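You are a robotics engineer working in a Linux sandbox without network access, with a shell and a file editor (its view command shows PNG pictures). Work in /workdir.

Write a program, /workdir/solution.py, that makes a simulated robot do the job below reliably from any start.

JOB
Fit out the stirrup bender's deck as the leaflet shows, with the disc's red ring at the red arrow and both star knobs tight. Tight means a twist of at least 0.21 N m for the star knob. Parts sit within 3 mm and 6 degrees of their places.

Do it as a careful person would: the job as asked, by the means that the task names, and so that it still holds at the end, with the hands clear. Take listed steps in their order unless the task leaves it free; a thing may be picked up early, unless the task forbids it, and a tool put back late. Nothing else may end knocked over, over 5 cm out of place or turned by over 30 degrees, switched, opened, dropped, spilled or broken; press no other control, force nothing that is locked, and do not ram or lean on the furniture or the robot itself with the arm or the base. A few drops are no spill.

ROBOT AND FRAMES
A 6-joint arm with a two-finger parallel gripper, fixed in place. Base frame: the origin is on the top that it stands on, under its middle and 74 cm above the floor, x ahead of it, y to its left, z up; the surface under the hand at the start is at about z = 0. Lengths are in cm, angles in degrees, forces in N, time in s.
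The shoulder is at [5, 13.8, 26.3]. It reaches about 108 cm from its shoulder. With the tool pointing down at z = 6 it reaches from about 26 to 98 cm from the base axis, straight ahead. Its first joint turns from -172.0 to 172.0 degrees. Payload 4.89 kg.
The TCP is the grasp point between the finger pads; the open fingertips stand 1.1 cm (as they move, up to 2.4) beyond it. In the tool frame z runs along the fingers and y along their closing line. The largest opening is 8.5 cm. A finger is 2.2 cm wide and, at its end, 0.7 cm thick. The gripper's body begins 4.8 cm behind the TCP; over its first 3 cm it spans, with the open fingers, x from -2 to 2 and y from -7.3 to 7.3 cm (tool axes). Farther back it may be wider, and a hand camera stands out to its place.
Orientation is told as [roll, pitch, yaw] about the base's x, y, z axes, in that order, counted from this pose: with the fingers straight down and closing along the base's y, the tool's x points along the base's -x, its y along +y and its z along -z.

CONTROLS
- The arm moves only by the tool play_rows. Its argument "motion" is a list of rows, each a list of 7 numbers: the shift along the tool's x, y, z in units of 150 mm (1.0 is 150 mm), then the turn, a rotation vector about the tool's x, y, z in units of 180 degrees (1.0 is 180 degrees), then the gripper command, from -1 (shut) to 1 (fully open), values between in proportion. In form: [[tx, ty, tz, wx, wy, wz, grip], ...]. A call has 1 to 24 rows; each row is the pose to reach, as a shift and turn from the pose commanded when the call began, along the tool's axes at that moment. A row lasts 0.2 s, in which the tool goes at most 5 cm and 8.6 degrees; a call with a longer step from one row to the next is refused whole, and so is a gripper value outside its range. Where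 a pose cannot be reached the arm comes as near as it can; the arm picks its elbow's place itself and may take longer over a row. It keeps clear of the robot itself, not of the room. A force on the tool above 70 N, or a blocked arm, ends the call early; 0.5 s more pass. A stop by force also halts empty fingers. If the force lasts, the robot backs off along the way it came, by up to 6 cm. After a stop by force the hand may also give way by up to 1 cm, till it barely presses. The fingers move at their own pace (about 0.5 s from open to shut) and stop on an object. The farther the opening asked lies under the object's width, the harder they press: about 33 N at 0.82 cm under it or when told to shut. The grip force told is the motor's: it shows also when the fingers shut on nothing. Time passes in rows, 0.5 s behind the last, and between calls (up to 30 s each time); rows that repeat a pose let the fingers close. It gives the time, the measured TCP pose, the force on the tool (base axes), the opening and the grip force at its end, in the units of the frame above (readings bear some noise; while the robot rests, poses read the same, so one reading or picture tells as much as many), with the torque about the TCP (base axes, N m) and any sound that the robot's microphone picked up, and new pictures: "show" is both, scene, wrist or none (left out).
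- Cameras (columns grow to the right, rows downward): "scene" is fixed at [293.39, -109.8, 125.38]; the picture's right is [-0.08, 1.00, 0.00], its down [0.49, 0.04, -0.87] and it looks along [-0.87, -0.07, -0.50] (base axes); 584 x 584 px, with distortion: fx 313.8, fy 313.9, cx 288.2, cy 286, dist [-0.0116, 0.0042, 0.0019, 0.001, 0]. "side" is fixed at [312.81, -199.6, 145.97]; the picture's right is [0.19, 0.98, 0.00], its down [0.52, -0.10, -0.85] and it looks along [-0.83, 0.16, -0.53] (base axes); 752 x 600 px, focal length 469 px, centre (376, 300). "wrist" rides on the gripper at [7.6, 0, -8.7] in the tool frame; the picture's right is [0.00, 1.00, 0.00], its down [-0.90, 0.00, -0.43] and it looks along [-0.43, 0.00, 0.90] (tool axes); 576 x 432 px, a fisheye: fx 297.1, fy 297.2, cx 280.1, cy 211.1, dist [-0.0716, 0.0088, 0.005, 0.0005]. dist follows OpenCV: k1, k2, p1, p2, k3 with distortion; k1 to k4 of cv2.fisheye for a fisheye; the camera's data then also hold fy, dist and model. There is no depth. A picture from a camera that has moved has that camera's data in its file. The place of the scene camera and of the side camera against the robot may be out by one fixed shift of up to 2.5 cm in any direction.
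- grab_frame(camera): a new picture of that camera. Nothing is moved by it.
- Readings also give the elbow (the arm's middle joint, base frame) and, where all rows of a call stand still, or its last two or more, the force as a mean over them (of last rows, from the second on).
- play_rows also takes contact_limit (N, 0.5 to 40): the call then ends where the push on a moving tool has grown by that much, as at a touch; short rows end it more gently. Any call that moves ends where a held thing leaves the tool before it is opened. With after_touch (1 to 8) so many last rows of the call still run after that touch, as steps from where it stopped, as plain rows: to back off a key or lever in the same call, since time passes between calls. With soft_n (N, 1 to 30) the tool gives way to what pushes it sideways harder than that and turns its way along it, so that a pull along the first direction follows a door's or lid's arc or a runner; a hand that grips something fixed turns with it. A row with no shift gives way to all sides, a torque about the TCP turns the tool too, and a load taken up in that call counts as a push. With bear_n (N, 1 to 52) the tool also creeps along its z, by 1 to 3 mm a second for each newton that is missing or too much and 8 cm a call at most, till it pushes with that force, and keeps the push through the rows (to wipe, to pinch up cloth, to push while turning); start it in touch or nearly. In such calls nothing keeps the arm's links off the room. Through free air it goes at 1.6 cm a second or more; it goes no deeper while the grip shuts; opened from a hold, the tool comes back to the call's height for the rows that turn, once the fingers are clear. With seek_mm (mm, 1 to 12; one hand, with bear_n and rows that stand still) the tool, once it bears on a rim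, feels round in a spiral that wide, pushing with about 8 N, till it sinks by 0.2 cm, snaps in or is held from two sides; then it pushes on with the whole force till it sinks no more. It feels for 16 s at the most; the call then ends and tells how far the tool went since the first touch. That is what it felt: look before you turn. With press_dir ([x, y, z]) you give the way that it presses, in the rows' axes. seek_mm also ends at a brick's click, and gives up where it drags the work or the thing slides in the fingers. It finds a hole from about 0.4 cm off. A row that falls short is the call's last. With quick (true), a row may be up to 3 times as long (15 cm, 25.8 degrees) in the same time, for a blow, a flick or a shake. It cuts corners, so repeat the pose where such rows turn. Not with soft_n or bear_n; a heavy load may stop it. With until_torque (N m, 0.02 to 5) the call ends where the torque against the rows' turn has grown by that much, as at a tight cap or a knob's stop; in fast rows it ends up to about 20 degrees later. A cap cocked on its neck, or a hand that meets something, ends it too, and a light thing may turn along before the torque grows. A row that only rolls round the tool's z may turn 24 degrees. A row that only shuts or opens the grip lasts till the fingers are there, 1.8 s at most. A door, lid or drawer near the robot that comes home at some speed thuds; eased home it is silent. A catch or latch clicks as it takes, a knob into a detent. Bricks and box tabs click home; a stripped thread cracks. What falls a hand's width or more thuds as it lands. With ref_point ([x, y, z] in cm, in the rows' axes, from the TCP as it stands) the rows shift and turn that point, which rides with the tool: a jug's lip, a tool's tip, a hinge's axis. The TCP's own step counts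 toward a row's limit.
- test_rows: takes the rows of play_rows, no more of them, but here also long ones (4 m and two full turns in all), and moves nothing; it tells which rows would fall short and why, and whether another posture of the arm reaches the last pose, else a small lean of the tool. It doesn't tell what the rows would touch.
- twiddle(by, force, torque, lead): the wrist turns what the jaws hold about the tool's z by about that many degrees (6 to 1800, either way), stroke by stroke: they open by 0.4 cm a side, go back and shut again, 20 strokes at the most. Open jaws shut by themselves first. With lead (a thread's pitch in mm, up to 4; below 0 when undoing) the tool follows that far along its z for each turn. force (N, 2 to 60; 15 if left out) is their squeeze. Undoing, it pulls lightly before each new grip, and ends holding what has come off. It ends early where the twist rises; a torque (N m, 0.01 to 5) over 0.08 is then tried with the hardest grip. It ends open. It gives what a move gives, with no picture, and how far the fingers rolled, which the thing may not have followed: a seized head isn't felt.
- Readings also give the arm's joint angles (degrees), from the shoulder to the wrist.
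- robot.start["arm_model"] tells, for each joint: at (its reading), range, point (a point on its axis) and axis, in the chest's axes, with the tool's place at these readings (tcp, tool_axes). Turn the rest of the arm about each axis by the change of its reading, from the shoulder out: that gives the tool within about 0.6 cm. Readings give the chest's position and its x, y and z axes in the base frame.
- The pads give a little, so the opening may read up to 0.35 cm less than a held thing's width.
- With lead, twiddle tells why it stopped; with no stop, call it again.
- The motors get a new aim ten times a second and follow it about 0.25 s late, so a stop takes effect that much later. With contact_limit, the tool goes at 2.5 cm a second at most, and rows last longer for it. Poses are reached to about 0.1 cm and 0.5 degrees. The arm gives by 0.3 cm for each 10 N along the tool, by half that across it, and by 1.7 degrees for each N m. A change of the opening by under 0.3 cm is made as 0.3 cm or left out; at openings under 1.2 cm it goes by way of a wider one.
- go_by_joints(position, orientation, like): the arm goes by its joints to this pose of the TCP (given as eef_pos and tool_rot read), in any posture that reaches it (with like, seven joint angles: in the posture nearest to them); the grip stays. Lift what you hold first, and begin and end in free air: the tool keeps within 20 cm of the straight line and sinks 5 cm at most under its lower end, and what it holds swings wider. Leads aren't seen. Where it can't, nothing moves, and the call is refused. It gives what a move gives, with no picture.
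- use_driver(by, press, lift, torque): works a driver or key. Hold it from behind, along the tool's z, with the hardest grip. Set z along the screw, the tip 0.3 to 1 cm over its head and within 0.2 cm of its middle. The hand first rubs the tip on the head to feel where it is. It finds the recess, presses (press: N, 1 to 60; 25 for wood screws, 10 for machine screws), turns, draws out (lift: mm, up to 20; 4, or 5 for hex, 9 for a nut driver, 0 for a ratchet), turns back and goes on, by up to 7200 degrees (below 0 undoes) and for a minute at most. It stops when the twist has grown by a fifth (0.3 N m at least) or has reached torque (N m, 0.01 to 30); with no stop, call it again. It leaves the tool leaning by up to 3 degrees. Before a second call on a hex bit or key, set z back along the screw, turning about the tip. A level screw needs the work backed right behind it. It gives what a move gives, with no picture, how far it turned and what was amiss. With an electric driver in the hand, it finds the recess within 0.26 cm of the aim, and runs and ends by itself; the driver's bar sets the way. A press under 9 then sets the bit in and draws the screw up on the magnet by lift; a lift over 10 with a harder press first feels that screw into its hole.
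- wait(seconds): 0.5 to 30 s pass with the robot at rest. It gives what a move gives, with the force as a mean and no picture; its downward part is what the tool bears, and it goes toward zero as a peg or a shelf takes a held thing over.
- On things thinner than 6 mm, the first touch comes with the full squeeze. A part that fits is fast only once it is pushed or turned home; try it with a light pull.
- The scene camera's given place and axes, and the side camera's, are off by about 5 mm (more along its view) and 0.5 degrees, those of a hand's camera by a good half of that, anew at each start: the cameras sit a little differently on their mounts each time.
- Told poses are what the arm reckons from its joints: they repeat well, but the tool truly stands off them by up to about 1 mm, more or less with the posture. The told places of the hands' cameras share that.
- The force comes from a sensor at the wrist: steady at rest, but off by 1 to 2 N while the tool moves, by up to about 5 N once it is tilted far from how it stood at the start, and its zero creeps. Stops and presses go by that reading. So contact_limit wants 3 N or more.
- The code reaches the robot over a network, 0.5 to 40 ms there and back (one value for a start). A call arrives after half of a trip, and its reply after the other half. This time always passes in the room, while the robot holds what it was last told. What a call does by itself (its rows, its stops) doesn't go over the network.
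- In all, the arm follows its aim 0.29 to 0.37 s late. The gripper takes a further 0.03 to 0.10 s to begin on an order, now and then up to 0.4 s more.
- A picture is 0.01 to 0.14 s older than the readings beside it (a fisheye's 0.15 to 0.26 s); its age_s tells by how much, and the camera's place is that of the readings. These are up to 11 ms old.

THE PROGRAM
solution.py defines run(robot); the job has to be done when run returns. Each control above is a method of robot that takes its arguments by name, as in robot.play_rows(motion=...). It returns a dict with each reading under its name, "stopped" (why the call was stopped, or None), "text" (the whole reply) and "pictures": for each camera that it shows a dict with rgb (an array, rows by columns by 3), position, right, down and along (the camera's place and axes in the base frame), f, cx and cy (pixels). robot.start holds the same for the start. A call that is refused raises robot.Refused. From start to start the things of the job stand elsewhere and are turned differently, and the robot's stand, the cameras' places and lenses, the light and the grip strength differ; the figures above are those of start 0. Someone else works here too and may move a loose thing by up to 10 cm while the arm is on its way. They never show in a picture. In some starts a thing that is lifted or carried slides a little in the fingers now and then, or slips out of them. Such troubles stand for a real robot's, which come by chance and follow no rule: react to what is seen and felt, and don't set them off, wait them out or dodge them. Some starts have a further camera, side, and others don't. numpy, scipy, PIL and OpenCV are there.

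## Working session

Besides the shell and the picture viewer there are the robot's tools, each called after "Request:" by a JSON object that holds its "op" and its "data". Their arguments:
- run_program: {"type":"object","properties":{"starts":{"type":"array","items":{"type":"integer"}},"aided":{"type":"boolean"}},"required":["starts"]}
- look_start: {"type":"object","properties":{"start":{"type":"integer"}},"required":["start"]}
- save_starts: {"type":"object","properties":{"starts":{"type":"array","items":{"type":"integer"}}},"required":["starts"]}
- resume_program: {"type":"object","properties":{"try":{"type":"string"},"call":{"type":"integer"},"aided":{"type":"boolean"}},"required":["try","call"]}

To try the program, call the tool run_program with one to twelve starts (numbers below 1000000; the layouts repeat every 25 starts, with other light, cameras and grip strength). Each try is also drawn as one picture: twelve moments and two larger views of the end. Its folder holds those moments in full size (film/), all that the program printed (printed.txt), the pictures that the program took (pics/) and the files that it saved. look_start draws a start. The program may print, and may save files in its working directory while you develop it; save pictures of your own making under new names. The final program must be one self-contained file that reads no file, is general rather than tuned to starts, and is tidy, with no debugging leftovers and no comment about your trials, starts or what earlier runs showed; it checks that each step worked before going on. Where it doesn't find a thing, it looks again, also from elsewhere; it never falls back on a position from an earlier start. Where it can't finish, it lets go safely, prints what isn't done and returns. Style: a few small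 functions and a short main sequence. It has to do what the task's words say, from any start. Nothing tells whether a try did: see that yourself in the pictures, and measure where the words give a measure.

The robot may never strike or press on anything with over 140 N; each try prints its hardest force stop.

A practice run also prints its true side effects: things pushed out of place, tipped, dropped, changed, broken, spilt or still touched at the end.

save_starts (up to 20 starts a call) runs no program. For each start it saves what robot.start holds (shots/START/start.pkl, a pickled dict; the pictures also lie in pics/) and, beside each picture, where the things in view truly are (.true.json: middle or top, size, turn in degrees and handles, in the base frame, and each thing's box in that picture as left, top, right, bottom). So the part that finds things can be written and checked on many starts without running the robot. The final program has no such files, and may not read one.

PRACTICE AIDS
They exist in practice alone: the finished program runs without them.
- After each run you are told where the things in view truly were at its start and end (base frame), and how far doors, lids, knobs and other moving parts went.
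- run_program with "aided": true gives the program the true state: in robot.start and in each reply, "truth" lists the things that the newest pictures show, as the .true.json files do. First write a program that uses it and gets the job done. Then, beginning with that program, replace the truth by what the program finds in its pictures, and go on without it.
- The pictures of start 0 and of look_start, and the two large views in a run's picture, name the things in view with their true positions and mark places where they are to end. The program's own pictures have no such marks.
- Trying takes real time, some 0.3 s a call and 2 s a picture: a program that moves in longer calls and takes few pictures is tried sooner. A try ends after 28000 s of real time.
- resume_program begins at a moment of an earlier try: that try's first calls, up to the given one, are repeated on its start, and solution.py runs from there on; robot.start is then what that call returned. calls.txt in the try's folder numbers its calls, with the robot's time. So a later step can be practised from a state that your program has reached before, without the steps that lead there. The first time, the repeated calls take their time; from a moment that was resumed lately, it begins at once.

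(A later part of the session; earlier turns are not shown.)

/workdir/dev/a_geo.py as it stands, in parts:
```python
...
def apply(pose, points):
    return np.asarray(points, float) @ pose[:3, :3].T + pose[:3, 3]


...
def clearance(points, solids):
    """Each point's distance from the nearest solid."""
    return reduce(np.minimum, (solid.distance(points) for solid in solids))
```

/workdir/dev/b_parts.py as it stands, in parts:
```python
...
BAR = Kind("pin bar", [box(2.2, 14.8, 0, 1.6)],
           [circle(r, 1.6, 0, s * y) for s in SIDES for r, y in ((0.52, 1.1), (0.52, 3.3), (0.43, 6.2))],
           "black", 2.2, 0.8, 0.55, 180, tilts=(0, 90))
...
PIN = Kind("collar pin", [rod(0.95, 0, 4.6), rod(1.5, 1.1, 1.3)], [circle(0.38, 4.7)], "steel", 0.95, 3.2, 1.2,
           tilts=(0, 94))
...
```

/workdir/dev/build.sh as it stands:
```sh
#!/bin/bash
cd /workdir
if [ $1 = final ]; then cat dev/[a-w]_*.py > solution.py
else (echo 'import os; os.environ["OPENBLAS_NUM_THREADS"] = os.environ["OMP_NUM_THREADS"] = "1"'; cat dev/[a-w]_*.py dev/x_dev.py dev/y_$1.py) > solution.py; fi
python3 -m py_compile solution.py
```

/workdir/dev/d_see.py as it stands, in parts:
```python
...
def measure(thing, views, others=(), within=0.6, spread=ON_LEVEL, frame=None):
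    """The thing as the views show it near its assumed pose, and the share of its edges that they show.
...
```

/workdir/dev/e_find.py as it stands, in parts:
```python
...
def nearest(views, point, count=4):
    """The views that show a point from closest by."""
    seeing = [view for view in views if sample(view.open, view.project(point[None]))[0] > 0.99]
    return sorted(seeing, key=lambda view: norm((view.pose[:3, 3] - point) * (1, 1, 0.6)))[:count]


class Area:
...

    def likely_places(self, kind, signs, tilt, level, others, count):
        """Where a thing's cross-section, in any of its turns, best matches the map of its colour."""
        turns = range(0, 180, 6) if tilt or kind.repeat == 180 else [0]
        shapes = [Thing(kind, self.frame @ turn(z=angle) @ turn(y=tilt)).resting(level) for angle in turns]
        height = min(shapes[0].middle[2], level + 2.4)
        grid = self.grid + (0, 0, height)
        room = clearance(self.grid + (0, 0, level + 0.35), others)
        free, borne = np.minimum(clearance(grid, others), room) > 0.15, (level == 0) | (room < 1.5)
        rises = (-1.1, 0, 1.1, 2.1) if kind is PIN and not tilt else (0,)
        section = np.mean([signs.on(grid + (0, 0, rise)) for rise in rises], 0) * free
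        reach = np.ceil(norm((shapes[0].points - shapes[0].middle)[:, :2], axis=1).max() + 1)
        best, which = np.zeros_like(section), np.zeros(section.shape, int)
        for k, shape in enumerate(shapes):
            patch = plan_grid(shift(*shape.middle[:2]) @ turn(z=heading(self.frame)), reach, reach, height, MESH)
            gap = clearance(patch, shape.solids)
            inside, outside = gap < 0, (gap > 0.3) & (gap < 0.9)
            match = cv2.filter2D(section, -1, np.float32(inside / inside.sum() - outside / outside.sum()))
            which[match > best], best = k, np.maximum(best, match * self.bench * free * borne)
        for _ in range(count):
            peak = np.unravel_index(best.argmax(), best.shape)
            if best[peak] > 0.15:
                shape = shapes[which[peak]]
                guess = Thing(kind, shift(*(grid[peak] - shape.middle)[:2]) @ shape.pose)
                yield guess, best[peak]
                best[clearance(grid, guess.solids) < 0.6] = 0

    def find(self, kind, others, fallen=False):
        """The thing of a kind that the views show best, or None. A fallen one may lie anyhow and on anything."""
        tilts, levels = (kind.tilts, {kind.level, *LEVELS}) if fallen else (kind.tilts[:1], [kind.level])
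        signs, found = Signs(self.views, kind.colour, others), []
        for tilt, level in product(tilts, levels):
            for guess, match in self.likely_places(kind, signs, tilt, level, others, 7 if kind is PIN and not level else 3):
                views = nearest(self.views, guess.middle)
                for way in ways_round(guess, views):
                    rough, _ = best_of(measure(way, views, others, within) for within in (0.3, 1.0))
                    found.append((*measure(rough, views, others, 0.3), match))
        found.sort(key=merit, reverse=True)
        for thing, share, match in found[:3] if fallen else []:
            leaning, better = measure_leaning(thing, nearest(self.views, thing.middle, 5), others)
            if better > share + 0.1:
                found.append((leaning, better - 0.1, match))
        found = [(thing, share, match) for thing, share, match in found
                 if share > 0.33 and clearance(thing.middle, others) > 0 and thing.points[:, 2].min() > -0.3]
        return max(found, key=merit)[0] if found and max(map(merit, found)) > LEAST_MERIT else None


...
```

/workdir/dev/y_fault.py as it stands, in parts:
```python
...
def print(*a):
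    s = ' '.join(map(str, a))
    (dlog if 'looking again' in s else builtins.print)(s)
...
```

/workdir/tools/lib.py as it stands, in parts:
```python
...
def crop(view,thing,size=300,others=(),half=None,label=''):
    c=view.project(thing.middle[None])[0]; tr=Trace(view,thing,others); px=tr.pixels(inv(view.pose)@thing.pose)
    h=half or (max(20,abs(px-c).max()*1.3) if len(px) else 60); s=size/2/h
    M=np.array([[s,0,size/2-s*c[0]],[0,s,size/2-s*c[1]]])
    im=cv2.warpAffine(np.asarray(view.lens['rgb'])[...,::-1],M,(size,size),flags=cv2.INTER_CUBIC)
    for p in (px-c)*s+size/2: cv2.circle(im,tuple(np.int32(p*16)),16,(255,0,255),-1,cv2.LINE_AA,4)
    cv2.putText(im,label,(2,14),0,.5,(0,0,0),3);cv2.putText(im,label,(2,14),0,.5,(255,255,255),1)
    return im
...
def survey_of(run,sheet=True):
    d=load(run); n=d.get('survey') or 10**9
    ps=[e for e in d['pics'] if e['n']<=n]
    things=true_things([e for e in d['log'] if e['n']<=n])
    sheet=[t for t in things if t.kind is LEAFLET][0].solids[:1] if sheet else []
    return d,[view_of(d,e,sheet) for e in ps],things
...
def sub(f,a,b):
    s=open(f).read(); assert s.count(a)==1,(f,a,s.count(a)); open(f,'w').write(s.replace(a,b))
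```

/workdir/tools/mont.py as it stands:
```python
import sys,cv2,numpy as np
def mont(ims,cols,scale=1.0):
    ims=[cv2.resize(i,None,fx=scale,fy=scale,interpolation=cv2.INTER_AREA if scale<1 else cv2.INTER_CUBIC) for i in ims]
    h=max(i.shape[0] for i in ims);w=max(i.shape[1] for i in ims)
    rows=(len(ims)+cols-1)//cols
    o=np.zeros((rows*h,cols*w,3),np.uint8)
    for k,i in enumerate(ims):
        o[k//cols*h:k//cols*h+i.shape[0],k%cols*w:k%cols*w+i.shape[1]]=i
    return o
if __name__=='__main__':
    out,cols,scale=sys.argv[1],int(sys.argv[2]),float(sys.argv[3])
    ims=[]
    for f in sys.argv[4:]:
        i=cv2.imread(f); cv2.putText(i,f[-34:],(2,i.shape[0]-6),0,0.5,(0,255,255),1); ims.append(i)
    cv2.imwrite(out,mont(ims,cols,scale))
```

```bash
cd /workdir && cat dev/m_job.py; cat dev/x_dev.py dev/y_main.py; cat tools/lib.py
```

```text
# ---------------------------------------------------------------- handling a part

def locate(cell, thing):
    """Takes a loose part off the list and measures it from above. Returns it with that view."""
    cell.loose.remove(thing)
    cell.last_known = thing
    views = cell.look_over([thing.middle], 19)
    seen, share = measure(thing, views, cell.solids(), 0.4)
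    if share < 0.28 and traces_of(thing, views):
        raise Trouble(f"the {thing.kind.name} is no longer where it was")
    return seen, views


def pick_up(cell, thing, views, grasp):
    """Takes a part, after a last look from just over it."""
    arm = cell.arm
    cell.travel(way_out(grasp.pick)[1])
    arm.open_to(grasp.width + SLACK)
    arm.go(way_out(grasp.pick, 4)[1], 0.5, contact_limit=8)
    late, others = cell.look(), cell.solids()
    seen, share = measure(thing, [late], others)
    if share < 0.25:
        raise Trouble(f"the {thing.kind.name} is no longer where it was")
    if norm(seen.middle - thing.middle) < 0.25:
        seen, _ = measure(seen, views + [late], others, 0)
    pick = seen.pose @ inv(thing.pose) @ grasp.pick
    lifted, out = way_out(pick)
    arm.play(line(arm.aim, lifted, 0.5) + line(lifted, pick, 0.3), contact_limit=6)
    short = (inv(pick) @ arm.pose)[2, 3]
    if short < -0.3:
        raise Trouble(f"the fingers met something on the way to the {thing.kind.name}")
    for opening in (grasp.width + 0.25, grasp.width - 0.1, 0):
        arm.open_to(opening)
    if abs(arm.gap - grasp.width) > 0.4:
        raise Trouble(f"the fingers missed the {thing.kind.name}")
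    cell.held, cell.width = Thing(thing.kind, shift(z=-short) @ grasp.held.pose), grasp.width
    arm.go(lifted, 0.5, contact_limit=25)
    arm.go(out, 1)
    check_hold(cell)


def measure_held(thing, view, frame, swings):
    """The best fit of a part that has slid down between the fingers and swung about the frame's y axis."""
    starts = [frame @ turn(y=swing) @ shift(z=-drop) @ inv(frame) @ thing.pose
              for swing, drop in product(swings, np.arange(0, thing.kind.depth + 1.1, 0.25))]
    return best_of(measure(Thing(thing.kind, start), [view], within=0, spread=IN_HAND, frame=frame) for start in starts)


def check_hold(cell):
    """Looks at the part in the fingers and notes how it has slid or swung there."""
    arm, kind = cell.arm, cell.held.kind
    view = View(arm.snapshot(), cell.mount)
    if not cell.holding():
        raise Trouble(f"the {kind.name} slipped out")
    thing = Thing(kind, arm.pose @ cell.held.pose)
    frame = shift(*apply(thing.pose, (0, 0, kind.grip))) @ turn(z=heading(arm.pose @ turn(z=90)) - 90)
    seen, share = measure_held(thing, view, frame, [0])
    if share < 0.4:
        swung, better = measure_held(thing, view, frame, (-21, -14, -7, 7, 14, 21))
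        if better > 1.7 * share:
            seen, share = swung, better
    slid = norm(seen.middle - thing.middle) > 0.25 or norm(rotvec(inv(thing.pose) @ seen.pose)) > 3
    if slid and share > max(0.33, 0.08 + measure(thing, [view], within=0, spread=UNMOVED)[1]):
        cell.held = Thing(kind, inv(arm.pose) @ seen.pose)


def lower(cell, goal, entry):
    """Brings the held part over a goal pose and down until it bears."""
    arm = cell.arm
    height = max(entry + 3, LIFT - 1 - Thing(cell.held.kind, goal).points[:, 2].min())
    cell.travel(shift(z=height) @ goal @ inv(cell.held.pose))
    check_hold(cell)
    place = goal @ inv(cell.held.pose)
    arm.go(shift(z=entry + 2) @ place, 0.5, contact_limit=8)
    if arm.play(line(arm.aim, shift(z=entry + 0.5) @ place, 0.4), contact_limit=5):
        arm.play(line(arm.aim, shift(z=-1) @ place, 0.12), contact_limit=5)


def height_over(cell, goal):
    return (cell.arm.pose @ cell.held.pose - goal)[2, 3]


def insert(cell, goal, entry):
    """Lowers the held part into its seat, feeling for the way in if it lands on the rim."""
    arm = cell.arm
    for seek in (2, 4):
        lower(cell, goal, entry)
        if height_over(cell, goal) > 0.3:
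            arm.play([arm.aim] * 6, bear_n=10, seek_mm=seek, press_dir=(-arm.aim[2, :3]).tolist())
        if height_over(cell, goal) <= 0.3:
            return
        check_hold(cell)
        if abs(height_over(cell, goal)) <= 0.3:
            return
        arm.go(shift(z=3) @ arm.aim, 0.5, contact_limit=25)
    raise Trouble(f"the {cell.held.kind.name} does not go in")


def let_go(cell):
    """Opens the fingers a little and draws them up out of everything."""
    arm = cell.arm
    if cell.held:
        cell.last_known, cell.held = Thing(cell.held.kind, arm.pose @ cell.held.pose), None
    if arm.opening == 0:
        arm.open_to(min(WIDE, arm.gap + SLACK))
    rise = LIFT + 4 - arm.pose[2, 3]
    for tool in way_out(arm.aim, max(5.5, rise)) if rise > 0 else []:
        arm.play(line(arm.aim, tool, 1))


def rake_out(cell, thing):
    """Draws a part that the fingers cannot get round out into the open."""
    arm, gap = cell.arm, 1.5 if thing.kind.width > 1.5 else 0.3
    stroke = plan_rake(thing, gap, cell.solids())
    if not stroke:
        raise Trouble(f"the fingers cannot get at the {thing.kind.name}")
    start, pull = stroke
    lifted, out = way_out(start)
    cell.travel(out)
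    arm.open_to(gap)
    arm.go(lifted, 0.5, contact_limit=8)
    arm.play(line(lifted, start, 0.15), contact_limit=10)
    arm.go(pull @ arm.aim, 0.5, contact_limit=25)
    let_go(cell)
    search_near(cell, Thing(thing.kind, pull @ thing.pose))


def set_aside(cell, thing, views):
    """Puts a part down at a handier spot, or in a handier way."""
    move = plan_aside(thing, cell.spots, cell.solids())
    if not move:
        return rake_out(cell, thing)
    grasp, goal = move
    pick_up(cell, thing, views, grasp)
    lower(cell, goal, 0)
    let_go(cell)
    cell.loose.append(Thing(thing.kind, goal))


def free_hand(cell):
    """Puts down what the fingers still hold, on bare bench if there is a way, and draws back."""
    arm = cell.arm
    if cell.holding():
        arm.play(line(arm.aim, shift(z=max(0.0, 14 - arm.pose[2, 3])) @ arm.aim, 0.5), contact_limit=25)
        here = arm.aim @ cell.held.pose
        roomy = [spot for spot in cell.spots if clearance(spot, cell.solids()) > 9]
        for spot in sorted(roomy, key=lambda spot: norm(spot - here[:3, 3]))[:40:4]:
            path = cell.route(shift(*(spot - here[:3, 3])[:2]) @ arm.aim, 10)
            if path:
                arm.play(path)
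                break
    if cell.holding():
        drop = apply(arm.aim, cell.load())[:, 2].min() + 0.5
        arm.play(line(arm.aim, shift(z=-drop) @ arm.aim, 0.3), contact_limit=5)
    let_go(cell)


# ---------------------------------------------------------------- the job

@dataclass
class Seat:
    kind: Kind
    pose: np.ndarray  # in the deck's frame
    entry: float  # how far above that the part first meets its counterpart


SEATS = [Seat(WASHER, shift(0, 0, 3), 1.3),
         Seat(DISC, shift(0, 0, 3.4), 0.9),
         *(Seat(BAR, shift(7.6 * side, 0, 3), 2.4) for side in SIDES),
         *(Seat(KNOB, shift(7.6 * side, 6.2, 4.6), 0.8) for side in SIDES),
         *(Seat(FEED_ROLLER, shift(13.7 * side, 0, 3.58) @ turn(x=90), 1.4) for side in SIDES),
         Seat(PEG, shift(0, 6.4, 1.5), 1.5),
         Seat(SLEEVE, shift(0, 0, 4.8), 3.6),
         *(Seat(PIN, shift(x, -3.3, 3.5), 1.2) for x in (0, -7.6)),
         *(Seat(PIN_ROLLER, shift(x, -3.3, 4.8), 3.35) for x in (0, -7.6))]
KNOB_TORQUE, KNOB_PITCH = 0.33, 1.25  # N m, mm


def screw_on(cell, goal, entry):
    """Stands the held knob on its stud and turns it until it is tight."""
    arm = cell.arm
    lower(cell, shift(z=entry) @ goal, 0)
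    if not cell.holding() or abs(height_over(cell, goal) - entry) > 0.35 or lean(arm.pose) > 4:
        raise Trouble("the star knob does not stand square on its stud")
    for _ in range(6):
        arm.twiddle(by=1800, force=15, torque=KNOB_TORQUE, lead=KNOB_PITCH)
        if "torque asked" in (arm.reply["stopped"] or ""):
            return
    let_go(cell)
    raise Trouble("the star knob does not tighten")


def is_seated(cell, part, views):
    """Whether the views show a part in its seat."""
    seen, share = measure(part, views, cell.solids(but=part), 0.65)
    return share > 0.3 and norm(seen.middle - part.middle) < 0.4


def next_part(cell, seated):
    """A loose part that the seated one would pen in, or else one that suits the seat; None if there is none."""
    in_the_way = [thing for thing in cell.loose if thing.kind.width and clearance(thing.points, seated.solids).min() < 2]
    return next(iter(in_the_way + [thing for thing in cell.loose[::-1] if thing.kind is seated.kind]), None)


def move_part(cell, thing, seated, entry):
    """Takes a part to the seat or, if it cannot go there in one move, aside. Tells whether the seat is filled."""
    thing, views = locate(cell, thing)
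    move = thing.kind is seated.kind and plan_move(thing, alike(seated), cell.solids(), 2 if thing.kind is KNOB else 25)
    if not move:
        set_aside(cell, thing, views)
        return False
    grasp, goal = move
    pick_up(cell, thing, views, grasp)
    (screw_on if thing.kind is KNOB else insert)(cell, goal, entry)
    let_go(cell)
    if not (is_seated(cell, seated, [cell.look()]) or is_seated(cell, seated, cell.look_round(seated.middle))):
        raise Trouble(f"the {thing.kind.name} is not in its seat")
    cell.fixed.append(seated)
    return True


def fill(cell, seat):
    """Fills a seat. After any trouble it frees the hand, finds the part anew and starts over."""
    seated, astray = Thing(seat.kind, cell.deck.pose @ seat.pose), False
    for _ in range(12):
        try:
            if astray:
                astray = False
                search_near(cell, cell.last_known)
            for _ in range(2):
                if not next_part(cell, seated):
                    survey(cell, fallen=True)
            thing = next_part(cell, seated)
            if not thing:
                break
            if move_part(cell, thing, seated, seat.entry):
                return
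        except (Trouble, cell.arm.robot.Refused) as trouble:
            print(f"{seat.kind.name}: {trouble}; looking again")
            free_hand(cell)
            astray = True
    raise Trouble(f"the {seat.kind.name} could not be {'fitted' if astray or next_part(cell, seated) else 'found'}")


def unseated(cell):
    """The names of the fitted parts that a last look from above does not show in their seats."""
    views = cell.look_over(cell.round_deck([(-9, 0), (9, 0), (0, -10)]), 27)
    return [part.kind.name for part in cell.fixed
            if part.kind.width and part.kind is not WASHER and not is_seated(cell, part, views)]


def run(robot):
    cell, to_do = Cell(robot), list(SEATS)
    try:
        views = measure_deck(cell, find_deck(cell))
        survey(cell, find_leaflet(cell, views))
        while to_do:
            fill(cell, to_do[0])
            to_do.pop(0)
        doubtful = unseated(cell)
        print(f"Not seen in place: {', '.join(doubtful)}" if doubtful else "The deck is fitted out and both knobs are tight.")
    except (Trouble, robot.Refused) as trouble:
        free_hand(cell)
        print(f"Stopped: {trouble}. Not fitted: {', '.join(seat.kind.name for seat in to_do) or 'nothing'}")
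import pickle, time
np.set_printoptions(suppress=True, precision=2, linewidth=170)
class Recorder:
    def __init__(s, robot):
        s._r = robot; s.start = robot.start; s.Refused = robot.Refused; s.log = []; s.n = 0; s.truth = robot.start.get('truth')
    def __getattr__(s, name):
        def call(**k):
            r = getattr(s._r, name)(**k); s.n += 1
            e = {a: b for a, b in r.items() if a != 'pictures'}; e['name'] = name; e['args'] = k; e['n'] = s.n
            if r.get('pictures'):
                e['pic'] = {a: b for a, b in r['pictures']['wrist'].items() if a != 'rgb'}; s.truth = r.get('truth')
            s.log.append(e)
            return r
        return call
    def save(s, **k): pickle.dump(dict(log=s.log, **k), open('log.pkl', 'wb'))
KEYS = ('t', 'eef_pos', 'tool_rot', 'force', 'mean force', 'ft_torque', 'finger_gap', 'gripper_force', 'joint angles', 'elbow', 'chest position', 'chest axes', "joints allow a turn about the tool's z of")
KINDS = {'thrust washer': WASHER, 'bending disc': DISC, 'centre sleeve': SLEEVE, 'angle stop peg': PEG, 'small pin bar': BAR, 'collar pin': PIN,
         'pin roller': PIN_ROLLER, 'feed roller': FEED_ROLLER, 'star knob': KNOB, 'washer rest': WASHER_REST, 'pin holder': HOLDER, 'roller rest': ROLLER_REST,
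         'bending deck leaflet': LEAFLET}
def true_thing(t):
    k = KINDS[t['name']]; P = shift(*t['centre'][:2], t['foot_top_z'][0]) @ turn(z=t['yaw'])
    if k is FEED_ROLLER: P = shift(*t['centre']) @ turn(z=t['yaw']) @ turn(x=90)
    if k is LEAFLET: P = P @ shift(0, -9.65)
    return Thing(k, P)
def true_things(log):
    T = {(t['name'], tuple(t['centre'])): t for e in log for t in e.get('truth') or [] if t['name'] in KINDS}
    out = []
    for t in map(true_thing, T.values()):
        out = [o for o in out if o.kind is not t.kind or norm(o.middle - t.middle) > 1] + [t]
    return out

import traceback
DEV = dict(robot=None, cell=None, lines=[], events=[])
def dlog(*a): DEV['lines'].append(f"[{DEV['robot'].n}] " + ' '.join(str(x) for x in a))
def brief(x):
    c = DEV['cell']
    if isinstance(x, Thing): return f"{x.kind.name}@{apply(inv(c.deck.pose), x.middle).round(2)}t{np.degrees(np.arccos(x.pose[2, 2].clip(-1, 1))):.0f}" if c.deck else x.kind.name
    if isinstance(x, Grasp): return f"grasp(l{lean(x.pick):.0f} w{x.width:.1f} c{x.cost:.0f})"
    if isinstance(x, Kind): return x.name
    if isinstance(x, Seat): return x.kind.name
    if isinstance(x, tuple): return ' '.join(brief(y) for y in x)
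    if isinstance(x, (bool, np.bool_, type(None))): return str(x)
    if isinstance(x, (float, np.floating)): return f'{x:.2f}'
    return ''
def truth_near(thing):
    T = sorted([t for t in DEV['robot'].truth or [] if KINDS.get(t['name']) is thing.kind], key=lambda t: norm(t['centre'] - thing.middle))
    z = Thing(thing.kind, np.eye(4)).points[:, 2]
    return f"true-est {(T[0]['centre'] - apply(thing.pose, (0, 0, (z.min() + z.max()) / 2))).round(2)} tilt {T[0]['tilt']}" if T else ''
def traced(name, f):
    def g(*a, **k):
        t0 = time.time()
        try: r = f(*a, **k)
        except Trouble as e: dlog(name, brief(a), 'RAISED', e); raise
        c = DEV['cell']; extra = ''
        if name in ('check_hold', 'lower', 'insert') and c.held:
            t = Thing(c.held.kind, c.arm.pose @ c.held.pose); extra = brief(t) + ' ' + (truth_near(t) if name == 'check_hold' else '')
        if name == 'locate': extra = truth_near(r[0])
        if name == 'find' and r: extra = truth_near(r) if a[-1] is True else ''
        dlog(name, brief(a), '->', brief(r) if r is not None or 'plan' in name or name == 'find' else '', extra, f'{time.time() - t0:.0f}s')
        return r
    return g
for _n in 'locate plan_move plan_aside plan_rake pick_up check_hold lower insert screw_on is_seated free_hand search_near survey find_leaflet measure_deck fill rake_out'.split():
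    globals()[_n] = traced(_n, globals()[_n])
Area.find = traced('find', Area.find)
_stock = take_stock
def take_stock(cell, area, fallen):
    pack = lambda things: [(t.kind.name, t.pose) for t in things]
    ev = dict(n=DEV['robot'].n, t=[v.reply['t'] for v in area.views], frame=area.frame, shape=area.grid.shape, fixed=pack(cell.fixed), loose=pack(cell.loose), fallen=fallen)
    _stock(cell, area, fallen); ev['after'] = pack(cell.loose); DEV['events'].append(ev)
_init = Cell.__init__
def _cell_init(self, robot): _init(self, robot); DEV['cell'] = self
Cell.__init__ = _cell_init
_run = run
def verdict(robot, cell):
    T = {}
    for e in [e for e in robot.log if 'pic' in e][-3:]:
        for t in e.get('truth') or []: T[t['name'], tuple(t['centre'])] = t
    if not T: return
    bad = []; worst = 0
    for s in SEATS:
        th = Thing(s.kind, cell.deck.pose @ s.pose); z = Thing(s.kind, np.eye(4)).points[:, 2]; c = apply(th.pose, (0, 0, (z.min() + z.max()) / 2))
        e = min([norm(t['centre'] - c) for t in T.values() if KINDS.get(t['name']) is s.kind], default=0 if s.kind is WASHER else 99)
        if e > 0.3: bad.append((s.kind.name, round(float(e), 2)))
        else: worst = max(worst, e)
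    print('VERDICT', bad or 'ok', round(worst, 2))
def run(robot):
    robot = DEV['robot'] = Recorder(robot); t0 = time.time()
    try: _run(robot)
    except Exception: print(traceback.format_exc()[-600:]); dlog(traceback.format_exc())
    cell = DEV['cell']
    robot.save(deck=cell.deck.pose if cell.deck else None, mount=cell.mount, events=DEV['events'], survey=DEV['events'][0]['n'] if DEV['events'] else None)
    open('dev.txt', 'w').write('\n'.join(' '.join(l.split()) for l in DEV['lines']) + '\n')
    print(f'{time.time() - t0:.0f}s', robot.n, 'calls')
    if cell.deck: verdict(robot, cell)
import sys,glob,pickle,time
sys.path.insert(0,'/workdir/tools')
from mont import mont
for _f in sorted(glob.glob('/workdir/dev/[a-w]_*.py')): exec(compile(open(_f).read(),_f,'exec'))
np.set_printoptions(suppress=True,precision=3,linewidth=170)
def crop(view,thing,size=300,others=(),half=None,label=''):
    c=view.project(thing.middle[None])[0]; tr=Trace(view,thing,others); px=tr.pixels(inv(view.pose)@thing.pose)
    h=half or (max(20,abs(px-c).max()*1.3) if len(px) else 60); s=size/2/h
    M=np.array([[s,0,size/2-s*c[0]],[0,s,size/2-s*c[1]]])
    im=cv2.warpAffine(np.asarray(view.lens['rgb'])[...,::-1],M,(size,size),flags=cv2.INTER_CUBIC)
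    for p in (px-c)*s+size/2: cv2.circle(im,tuple(np.int32(p*16)),16,(255,0,255),-1,cv2.LINE_AA,4)
    cv2.putText(im,label,(2,14),0,.5,(0,0,0),3);cv2.putText(im,label,(2,14),0,.5,(255,255,255),1)
    return im
exec(open('/workdir/dev/x_dev.py').read())
import json,os
def load(run):
    run=glob.glob(f'/workdir/runs/{run}')[0]
    d=pickle.load(open(run+'/log.pkl','rb')); fs=sorted(glob.glob(run+'/pics/*_wrist.png'),key=lambda f:int(os.path.basename(f).split('_')[0]))[1:]
    pics=[e for e in d['log'] if 'pic' in e]
    if len(fs)!=len(pics): print('picture count',len(fs),len(pics))
    for e,f in zip(pics,fs): e['file']=f
    d['pics']=[e for e in pics if 'file' in e]; return d
def reply_of(e): return dict(e,pictures={'wrist':dict(e['pic'],rgb=cv2.imread(e['file'])[...,::-1])})
def view_of(d,e,screens=None):
    return View(reply_of(e),d['mount'],[] if screens is None else screens+STAND[:3]+arm_solids(np.delete(e['joint angles'],2)))
def show(run,a,b,cols=3,scale=1,out='tmp/a.png'):
    d=load(run); ims=[]
    for e in d['pics']:
        if a<=e['n']<=b: i=cv2.imread(e['file']); cv2.putText(i,str(e['n']),(4,420),0,.7,(0,255,255),2); ims.append(i)
    cv2.imwrite(out,mont(ims,cols,scale))
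def calls(run,a,b):
    for e in load(run)['log']:
        if a<=e['n']<=b and 'eef_pos' in e: print(e['n'],e['t'],e['name'][:4],len(e['args'].get('motion',[])),e['eef_pos'],e['tool_rot'],'F',e['force'],'M',e['ft_torque'],e['finger_gap'],e['gripper_force'],'PIC' if 'pic' in e else '',[l[:90] for l in e['text'].split('\n') if l.split(':')[0] not in KEYS] or '')
RUNS=['009_start0']+[f'010_start{s}' for s in range(1,13)]
def survey_of(run,sheet=True):
    d=load(run); n=d.get('survey') or 10**9
    ps=[e for e in d['pics'] if e['n']<=n]
    things=true_things([e for e in d['log'] if e['n']<=n])
    sheet=[t for t in things if t.kind is LEAFLET][0].solids[:1] if sheet else []
    return d,[view_of(d,e,sheet) for e in ps],things
BYNAME={k.name:k for k in list(globals().values()) if isinstance(k,Kind)}
def centre_of(th):
    z=Thing(th.kind,np.eye(4)).points[:,2]; return apply(th.pose,(0,0,(z.min()+z.max())/2))
def tilt_of(th): return np.degrees(np.arccos(th.pose[2,2].clip(-1,1)))
def replay(d,ev):
    """cell, area and truth of a logged take_stock event"""
    ps=[e for e in d['pics'] if e['t'] in ev['t']]
    class R: start=reply_of(ps[0])
    cell=Cell(R); cell.mount=d['mount']; cell.deck=Thing(DECK,d['deck'])
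    cell.fixed=[Thing(BYNAME[n],p) for n,p in ev['fixed']]; cell.loose=[Thing(BYNAME[n],p) for n,p in ev['loose']]
    if not any(t.kind is BOUNDS for t in cell.fixed): cell.fixed.append(Thing(BOUNDS,d['deck']))
    cell.screens=cell.screens+[t for t in cell.fixed if t.kind is LEAFLET][0].solids
    area=Area([cell.view_of(reply_of(e)) for e in ps],ev['frame'],ev['shape'][1]*MESH/2,ev['shape'][0]*MESH/2)
    T=[]
    for e in ps:
        for t in e.get('truth') or []:
            if t['name'] in KINDS: T=[o for o in T if o['name']!=t['name'] or norm(np.subtract(o['centre'],t['centre']))>.6]+[t]
    return cell,area,T
def sub(f,a,b):
    s=open(f).read(); assert s.count(a)==1,(f,a,s.count(a)); open(f,'w').write(s.replace(a,b))
```

```bash
cd /workdir && cat tools/t_lying.py; cat tools/par.sh; cat dev/y_fault.py | tail -30; timeout 500 python3 tools/t_lying.py 013_start13 2>&1 | tail -30
```

```text
__name__='x'
exec(open('/workdir/tools/t_plan.py').read())
D,things=layout(sys.argv[1]); L=[t for t in things if t.kind is LEAFLET][0]
sol=STAND+[s for t in things+[Thing(DECK,D),Thing(FITTINGS,D),Thing(BOUNDS,D),Thing(LEAFLET_PROP,L.pose)] if t.kind in (BOUNDS,DECK,FITTINGS,LEAFLET,LEAFLET_PROP,HOLDER,ROLLER_REST,WASHER_REST) for s in t.solids]
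g=plan_grid(D,45,25,0,2).reshape(-1,3); spots=g[clearance(g,sol)>5]
for kind in (BAR,KNOB,PEG,SLEEVE,PIN,PIN_ROLLER,FEED_ROLLER,WASHER):
    seated=Thing(kind,D@[s for s in SEATS if s.kind is kind][0].pose)
    for tilt in kind.tilts[len(kind.tilts)>1:]:
        o=[]
        for wall in (0,1):
            t0=time.time(); th=Thing(kind,D@shift(0,-18)@turn(y=tilt)).resting()
            if wall: th=Thing(kind,D@shift(0,(-8.5 if kind is not FEED_ROLLER else -10.7)-apply(inv(D),th.points)[:,1].max())@inv(D)@th.pose)
            for k in range(4):
                mv=plan_move(th,alike(seated),sol,2 if kind is KNOB else 25)
                if mv: o.append(f'seat l{lean(mv[0].pick):.0f}'); break
                mv=plan_aside(th,spots,sol)
                if not mv: rk=plan_rake(th,1.5 if kind.width>1.5 else .3,sol); o.append(f'rake l{lean(rk[0]):.0f} z{rk[0][2,3]:.1f} {rk[1][:2,3]@D[:2,:2]}' if rk else 'FAIL'); break
                th=Thing(kind,mv[1]); o.append(f'l{lean(mv[0].pick):.0f}w{mv[0].width:.1f}c{mv[0].cost:.0f}>l{lean(mv[1]@inv(mv[0].held.pose)):.0f} tilt{np.degrees(np.arccos(mv[1][2,2].clip(-1,1))):.0f}')
            o.append(f't{time.time()-t0:.0f} ||')
        print(kind.name,tilt,*o,flush=True)
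#!/bin/bash
# run a test script on all logged runs, on both cores
cd /workdir; export OMP_NUM_THREADS=1 OPENBLAS_NUM_THREADS=1
S=$1; shift; R=(${@:-009_start0 010_start1 010_start2 010_start3 010_start4 010_start5 010_start6 010_start7 010_start8 010_start9 010_start10 010_start11 010_start12 008_start17})
H=$(( (${#R[@]}+1)/2 ))
python3 $S ${R[@]:0:$H} > tmp/o1.txt 2>&1 &
python3 $S ${R[@]:$H} > tmp/o2.txt 2>&1
wait; cat tmp/o1.txt tmp/o2.txt
    robot.save(deck=cell.deck.pose if cell.deck else None, mount=cell.mount, events=DEV['events'], survey=DEV['events'][0]['n'] if DEV['events'] else None)
    open('dev.txt', 'w').write('\n'.join(' '.join(l.split()) for l in DEV['lines']) + '\n')
    print(f'{time.time() - t0:.0f}s', robot.n, 'calls')
    if cell.deck: verdict(robot, cell)

import builtins
def print(*a):
    s = ' '.join(map(str, a))
    (dlog if 'looking again' in s else builtins.print)(s)
FAULT = dict(armed=False, rng=None, p=0.6)
_pick, _fit = pick_up, fill
def pick_up(cell, thing, views, grasp):
    _pick(cell, thing, views, grasp)
    if FAULT['armed']:
        FAULT['armed'] = False; rng = FAULT['rng']; arm = cell.arm
        for _ in range(20):
            tilt = rng.uniform(8, 40 if thing.kind not in (DISC, BAR, FEED_ROLLER) else 15); way = rng.uniform(0, 360)
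            goal = moved(arm.aim, [0, 0, 0, tilt * np.cos(way), tilt * np.sin(way), 0])
            if room_at(goal, cell.load(), cell.solids()) > 0.7: arm.play(line(arm.aim, goal)); break
        dlog('INJECT', thing.kind.name, round(tilt))
        arm.open_to(min(WIDE, grasp.width + 3)); arm.play([arm.aim] * 2); arm.open_to(0)
        raise Trouble('injected slip')
def fill(cell, seat):
    if FAULT['rng'] is None: FAULT['rng'] = np.random.default_rng(int(abs(cell.mount[0, 3]) * 1e6))
    FAULT['armed'] = FAULT['rng'].random() < (FAULT['p'] if seat.kind not in (DISC, BAR) else 0.3)
    try: _fit(cell, seat)
    except Trouble as e:
        builtins.print('FAILED', seat.kind.name, DEV['robot'].n, e); free_hand(cell)
        if seat.kind in (WASHER, DISC, BAR): raise
        STOCK[seat.kind] -= 1
pin bar 90 FAIL t0 || FAIL t0 ||
star knob 52 seat l52 t0 || rake l20 z5.4 [  3.71 -11.41] t12 ||
star knob 90 l50w3.2c0>l40 tilt0 seat l0 t1 || l0w2.2c60>l0 tilt90 l50w3.2c0>l40 tilt0 seat l0 t4 ||
star knob 180 l50w3.2c8>l40 tilt90 l50w3.2c0>l40 tilt0 seat l0 t3 || l40w3.2c25>l50 tilt90 l50w3.2c1>l40 tilt0 seat l0 t4 ||
stop peg 90 l50w1.4c9>l40 tilt0 seat l0 t1 || FAIL t5 ||
stop peg 180 l50w1.4c60>l40 tilt90 l50w1.4c9>l40 tilt0 seat l0 t6 || l50w1.4c60>l40 tilt90 l50w1.4c9>l40 tilt0 seat l0 t4 ||
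centre sleeve 90 l50w3.0c0>l40 tilt0 seat l0 t1 || l0w2.5c75>l0 tilt90 l50w3.0c0>l40 tilt180 seat l0 t5 ||
collar pin 94 l49w0.9c11>l45 tilt0 seat l0 t1 || FAIL t3 ||
pin roller 90 l50w2.2c4>l40 tilt0 seat l0 t1 || rake l0 z4.1 [ -5.37 -10.73] t10 ||
feed roller 90 seat l0 t0 || seat l0 t0 ||
thrust washer 0 seat l0 t0 || rake l20 z2.7 [  3.59 -11.45] t1 ||
```

```bash
cd /workdir && sed -e 's/shift(0,-18)/shift(0,-21)/; s/for kind in (BAR,KNOB.*/for kind in (BAR,):/' tools/t_lying.py > tmp/t.py && timeout 500 python3 tmp/t.py 013_start13 2>&1 | tail -30; cat tools/t_survey.py; timeout 550 tools/par.sh tools/t_survey.py
```

```text
pin bar 90 rake l20 z2.8 [12.  0.] t0 || FAIL t0 ||
exec(open('/workdir/tools/lib.py').read())
class R: start=None
for r in sys.argv[1:]:
    d,views,things=survey_of(r,False); D=d['deck']; t0=time.time()
    R.start=views[0].reply; cell=Cell(R); cell.mount=d['mount']; cell.fixed=[Thing(k,D) for k in (DECK,FITTINGS,BOUNDS)]
    leaf=[t for t in things if t.kind is LEAFLET][0]
    first=[v for v in views if abs(apply(inv(D),v.pose[:3,3])[0])<22 and apply(inv(D),v.pose[:3,3])[1]>-9 and 'leaflet' not in v.reply]
    L=spot_leaflet(Area(first,D,50,42),cell.solids())
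    o=f'{r} leaflet {len(first)} '+(f'{(inv(leaf.pose)@L.pose)[:2,3].round(1)} {heading(inv(leaf.pose)@L.pose):.1f} s{measure(L,first,within=0)[1]:.2f}' if L else 'NONE')+f' t{time.time()-t0:.0f}'
    L=L or leaf; cell.fixed+=[L,Thing(LEAFLET_PROP,L.pose)]; cell.screens=cell.screens+L.solids
    views=[cell.view_of(v.reply) for v in views]
    area=Area(views,D@shift(y=5),62,40); take_stock(cell,area,False)
    for t in cell.loose:
        T=min([x for x in things if x.kind is t.kind],key=lambda x:norm(x.middle-t.middle)); e=norm(T.middle-t.middle)
        if e>.25: o+=f' | {t.kind.name} err {e:.1f} at {apply(inv(D),t.middle).round()}'
        if t.kind is DISC: o+=f' disc {heading(inv(T.pose)@t.pose):.0f}'
    print(o,'missing',[k.name for k in cell.missing()],len(area.bare_spots()),f't{time.time()-t0:.0f}',flush=True)
009_start0 leaflet 11 [0.1 0.2] 0.2 s0.58 t2 disc -0 missing ['feed roller', 'feed roller', 'thrust washer'] 542 t25
010_start1 leaflet 11 [-0.1  0.3] -0.5 s0.63 t3 disc 0 missing ['feed roller', 'feed roller', 'thrust washer'] 708 t24
010_start2 leaflet 11 [-0.   0.1] 0.1 s0.55 t2 disc 0 missing ['feed roller', 'feed roller', 'thrust washer'] 616 t23
010_start3 leaflet 11 [0.1 0.3] -0.1 s0.62 t2 disc 0 missing ['feed roller', 'feed roller', 'thrust washer'] 618 t24
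010_start4 leaflet 11 [0.1 0.3] 0.4 s0.63 t2 disc -0 missing ['feed roller', 'feed roller', 'thrust washer'] 587 t23
010_start5 leaflet 11 [0.1 0.2] 0.3 s0.59 t2 disc -1 missing ['feed roller', 'feed roller', 'thrust washer'] 499 t23
010_start6 leaflet 11 [-0.   0.2] -0.2 s0.63 t2 disc -0 missing ['feed roller', 'feed roller', 'thrust washer'] 687 t24
010_start7 leaflet 11 [0.1 0.1] 0.0 s0.71 t2 disc 0 missing ['pin bar', 'feed roller', 'feed roller', 'thrust washer'] 491 t27
010_start8 leaflet 11 [0.  0.1] 0.4 s0.62 t2 disc 0 missing ['feed roller', 'feed roller', 'thrust washer'] 659 t24
010_start9 leaflet 11 [-0.1  0.1] -0.4 s0.63 t2 disc -0 missing ['feed roller', 'feed roller', 'thrust washer'] 509 t23
010_start10 leaflet 11 [0.  0.2] 0.1 s0.63 t2 disc 0 missing ['feed roller', 'feed roller', 'thrust washer'] 592 t23
010_start11 leaflet 12 [0.2 0.2] 0.2 s0.65 t2 disc 0 missing ['feed roller', 'feed roller', 'thrust washer'] 479 t22
010_start12 leaflet 11 [-0.   0.3] 0.2 s0.55 t2 disc 0 missing ['pin bar', 'feed roller', 'feed roller', 'thrust washer'] 593 t22
008_start17 leaflet 12 [-0.2  0.2] -0.6 s0.54 t3 disc 0 missing ['feed roller', 'feed roller', 'thrust washer'] 544 t26
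```

```bash
cd /workdir && cat > tmp/e.py <<'EOF'
exec(open('/workdir/tools/lib.py').read())
f='dev/e_find.py'
sub(f,'''    def likely_places(self, kind, signs, tilt, level, others, count):''','''    def likely_places(self, kind, signs, tilt, level, others, count, fallen=False):''')
sub(f,'''        free, borne = np.minimum(clearance(grid, others), room) > 0.15, (level == 0) | (room < 1.5)
''','''        free = np.minimum(clearance(grid, others), room) > 0.15
        borne = room < 1.5 if fallen and level else True
''')
sub(f,'''            for guess, match in self.likely_places(kind, signs, tilt, level, others, 7 if kind is PIN and not level else 3):
''','''            count = 7 if kind is PIN and not level else 3
            for guess, match in self.likely_places(kind, signs, tilt, level, others, count, fallen):
''')
EOF
python3 tmp/e.py; timeout 550 tools/par.sh tools/t_survey.py
```

```text
009_start0 leaflet 11 [0.1 0.2] 0.2 s0.58 t2 disc -0 missing [] 542 t26
010_start1 leaflet 11 [-0.1  0.3] -0.5 s0.63 t2 disc 0 missing [] 708 t26
010_start2 leaflet 11 [-0.   0.1] 0.1 s0.55 t2 disc 0 missing [] 616 t25
010_start3 leaflet 11 [0.1 0.3] -0.1 s0.62 t2 disc 0 missing [] 618 t25
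010_start4 leaflet 11 [0.1 0.3] 0.4 s0.63 t2 disc -0 missing [] 587 t24
010_start5 leaflet 11 [0.1 0.2] 0.3 s0.59 t2 disc -1 missing [] 499 t24
010_start6 leaflet 11 [-0.   0.2] -0.2 s0.63 t2 disc -0 missing [] 687 t23
010_start7 leaflet 11 [0.1 0.1] 0.0 s0.71 t2 disc 0 missing ['pin bar'] 491 t26
010_start8 leaflet 11 [0.  0.1] 0.4 s0.62 t2 disc 0 missing [] 659 t24
010_start9 leaflet 11 [-0.1  0.1] -0.4 s0.63 t2 disc -0 missing [] 509 t25
010_start10 leaflet 11 [0.  0.2] 0.1 s0.63 t3 disc 0 | feed roller err 0.4 at [27. 17.  2.] missing [] 592 t24
010_start11 leaflet 12 [0.2 0.2] 0.2 s0.65 t2 disc 0 missing [] 479 t23
010_start12 leaflet 11 [-0.   0.3] 0.2 s0.55 t2 disc 0 missing ['pin bar'] 593 t23
008_start17 leaflet 12 [-0.2  0.2] -0.6 s0.54 t2 disc 0 missing [] 544 t24
```

```bash
cd /workdir && cat > tmp/t.py <<'EOF'
exec(open('/workdir/tools/lib.py').read())
ims=[]
for r in ('010_start7','010_start12'):
    d,views,things=survey_of(r,True); D=d['deck']
    for t in things:
        if t.kind is BAR:
            vs=nearest(views,t.middle)
            print(r,apply(inv(D),t.middle),t.middle,len(vs),[round(measure(t,[v])[1],2) for v in vs])
            ims+= [crop(v,t,240) for v in vs[:4]]
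cv2.imwrite('tmp/a.png',mont(ims,4,1))
EOF
python3 tmp/t.py
```

```text
010_start7 [-31.22  20.63   0.8 ] [17.8 38.   0.8] 4 [np.float32(0.77), np.float32(0.77), np.float32(0.86), np.float32(0.81)]
010_start7 [-45.82  20.14   0.8 ] [ 3.2 37.5  0.8] 4 [np.float32(0.71), np.float32(0.75), np.float32(0.58), np.float32(0.52)]
010_start12 [-35.36  14.95   0.78] [ 42.5 -18.6   0.8] 4 [np.float32(0.81), np.float32(0.92), np.float32(0.8), np.float32(0.79)]
010_start12 [-47.26  -0.25   0.78] [27.3 -6.7  0.8] 2 [np.float32(0.68), np.float32(0.69)]
```

View /workdir/tmp/a.png

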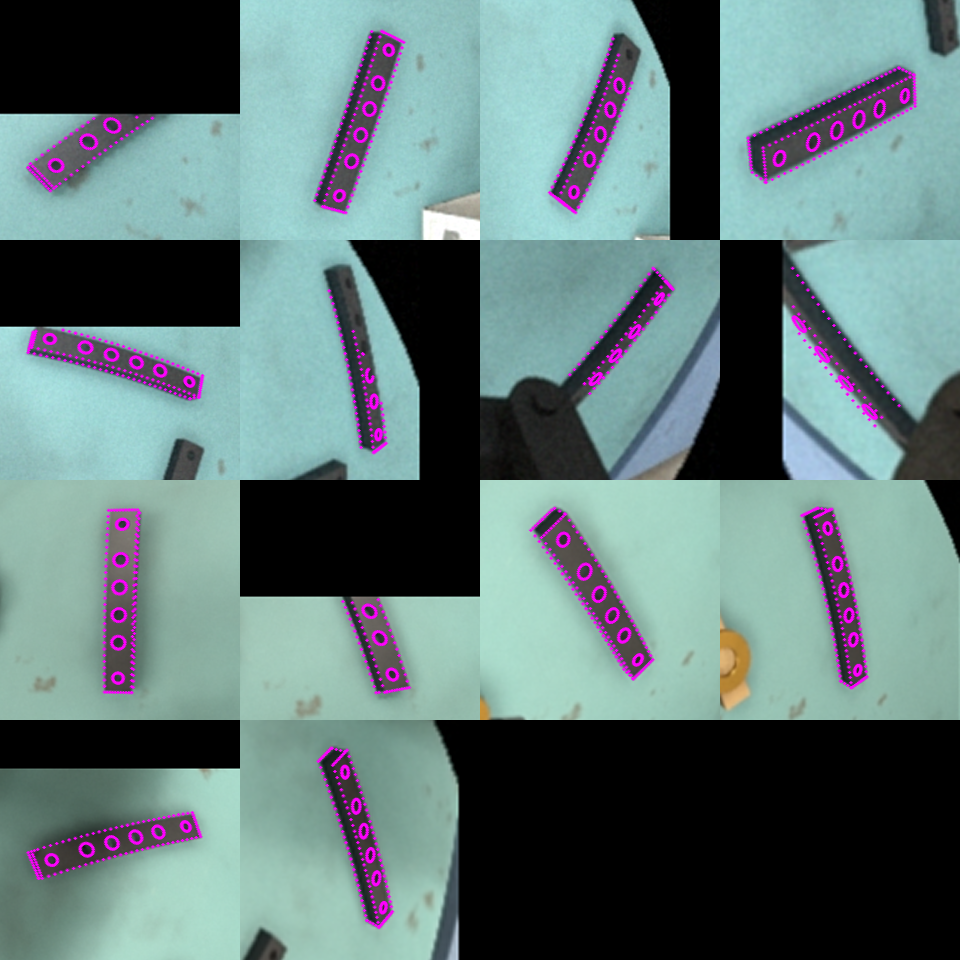

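```bash
cd /workdir && dev/build.sh main && df -h /workdir | tail -1 && du -sh runs
```

```text
/dev/vda        252G  3.2G   78G   4% /
1.7G	runs
```

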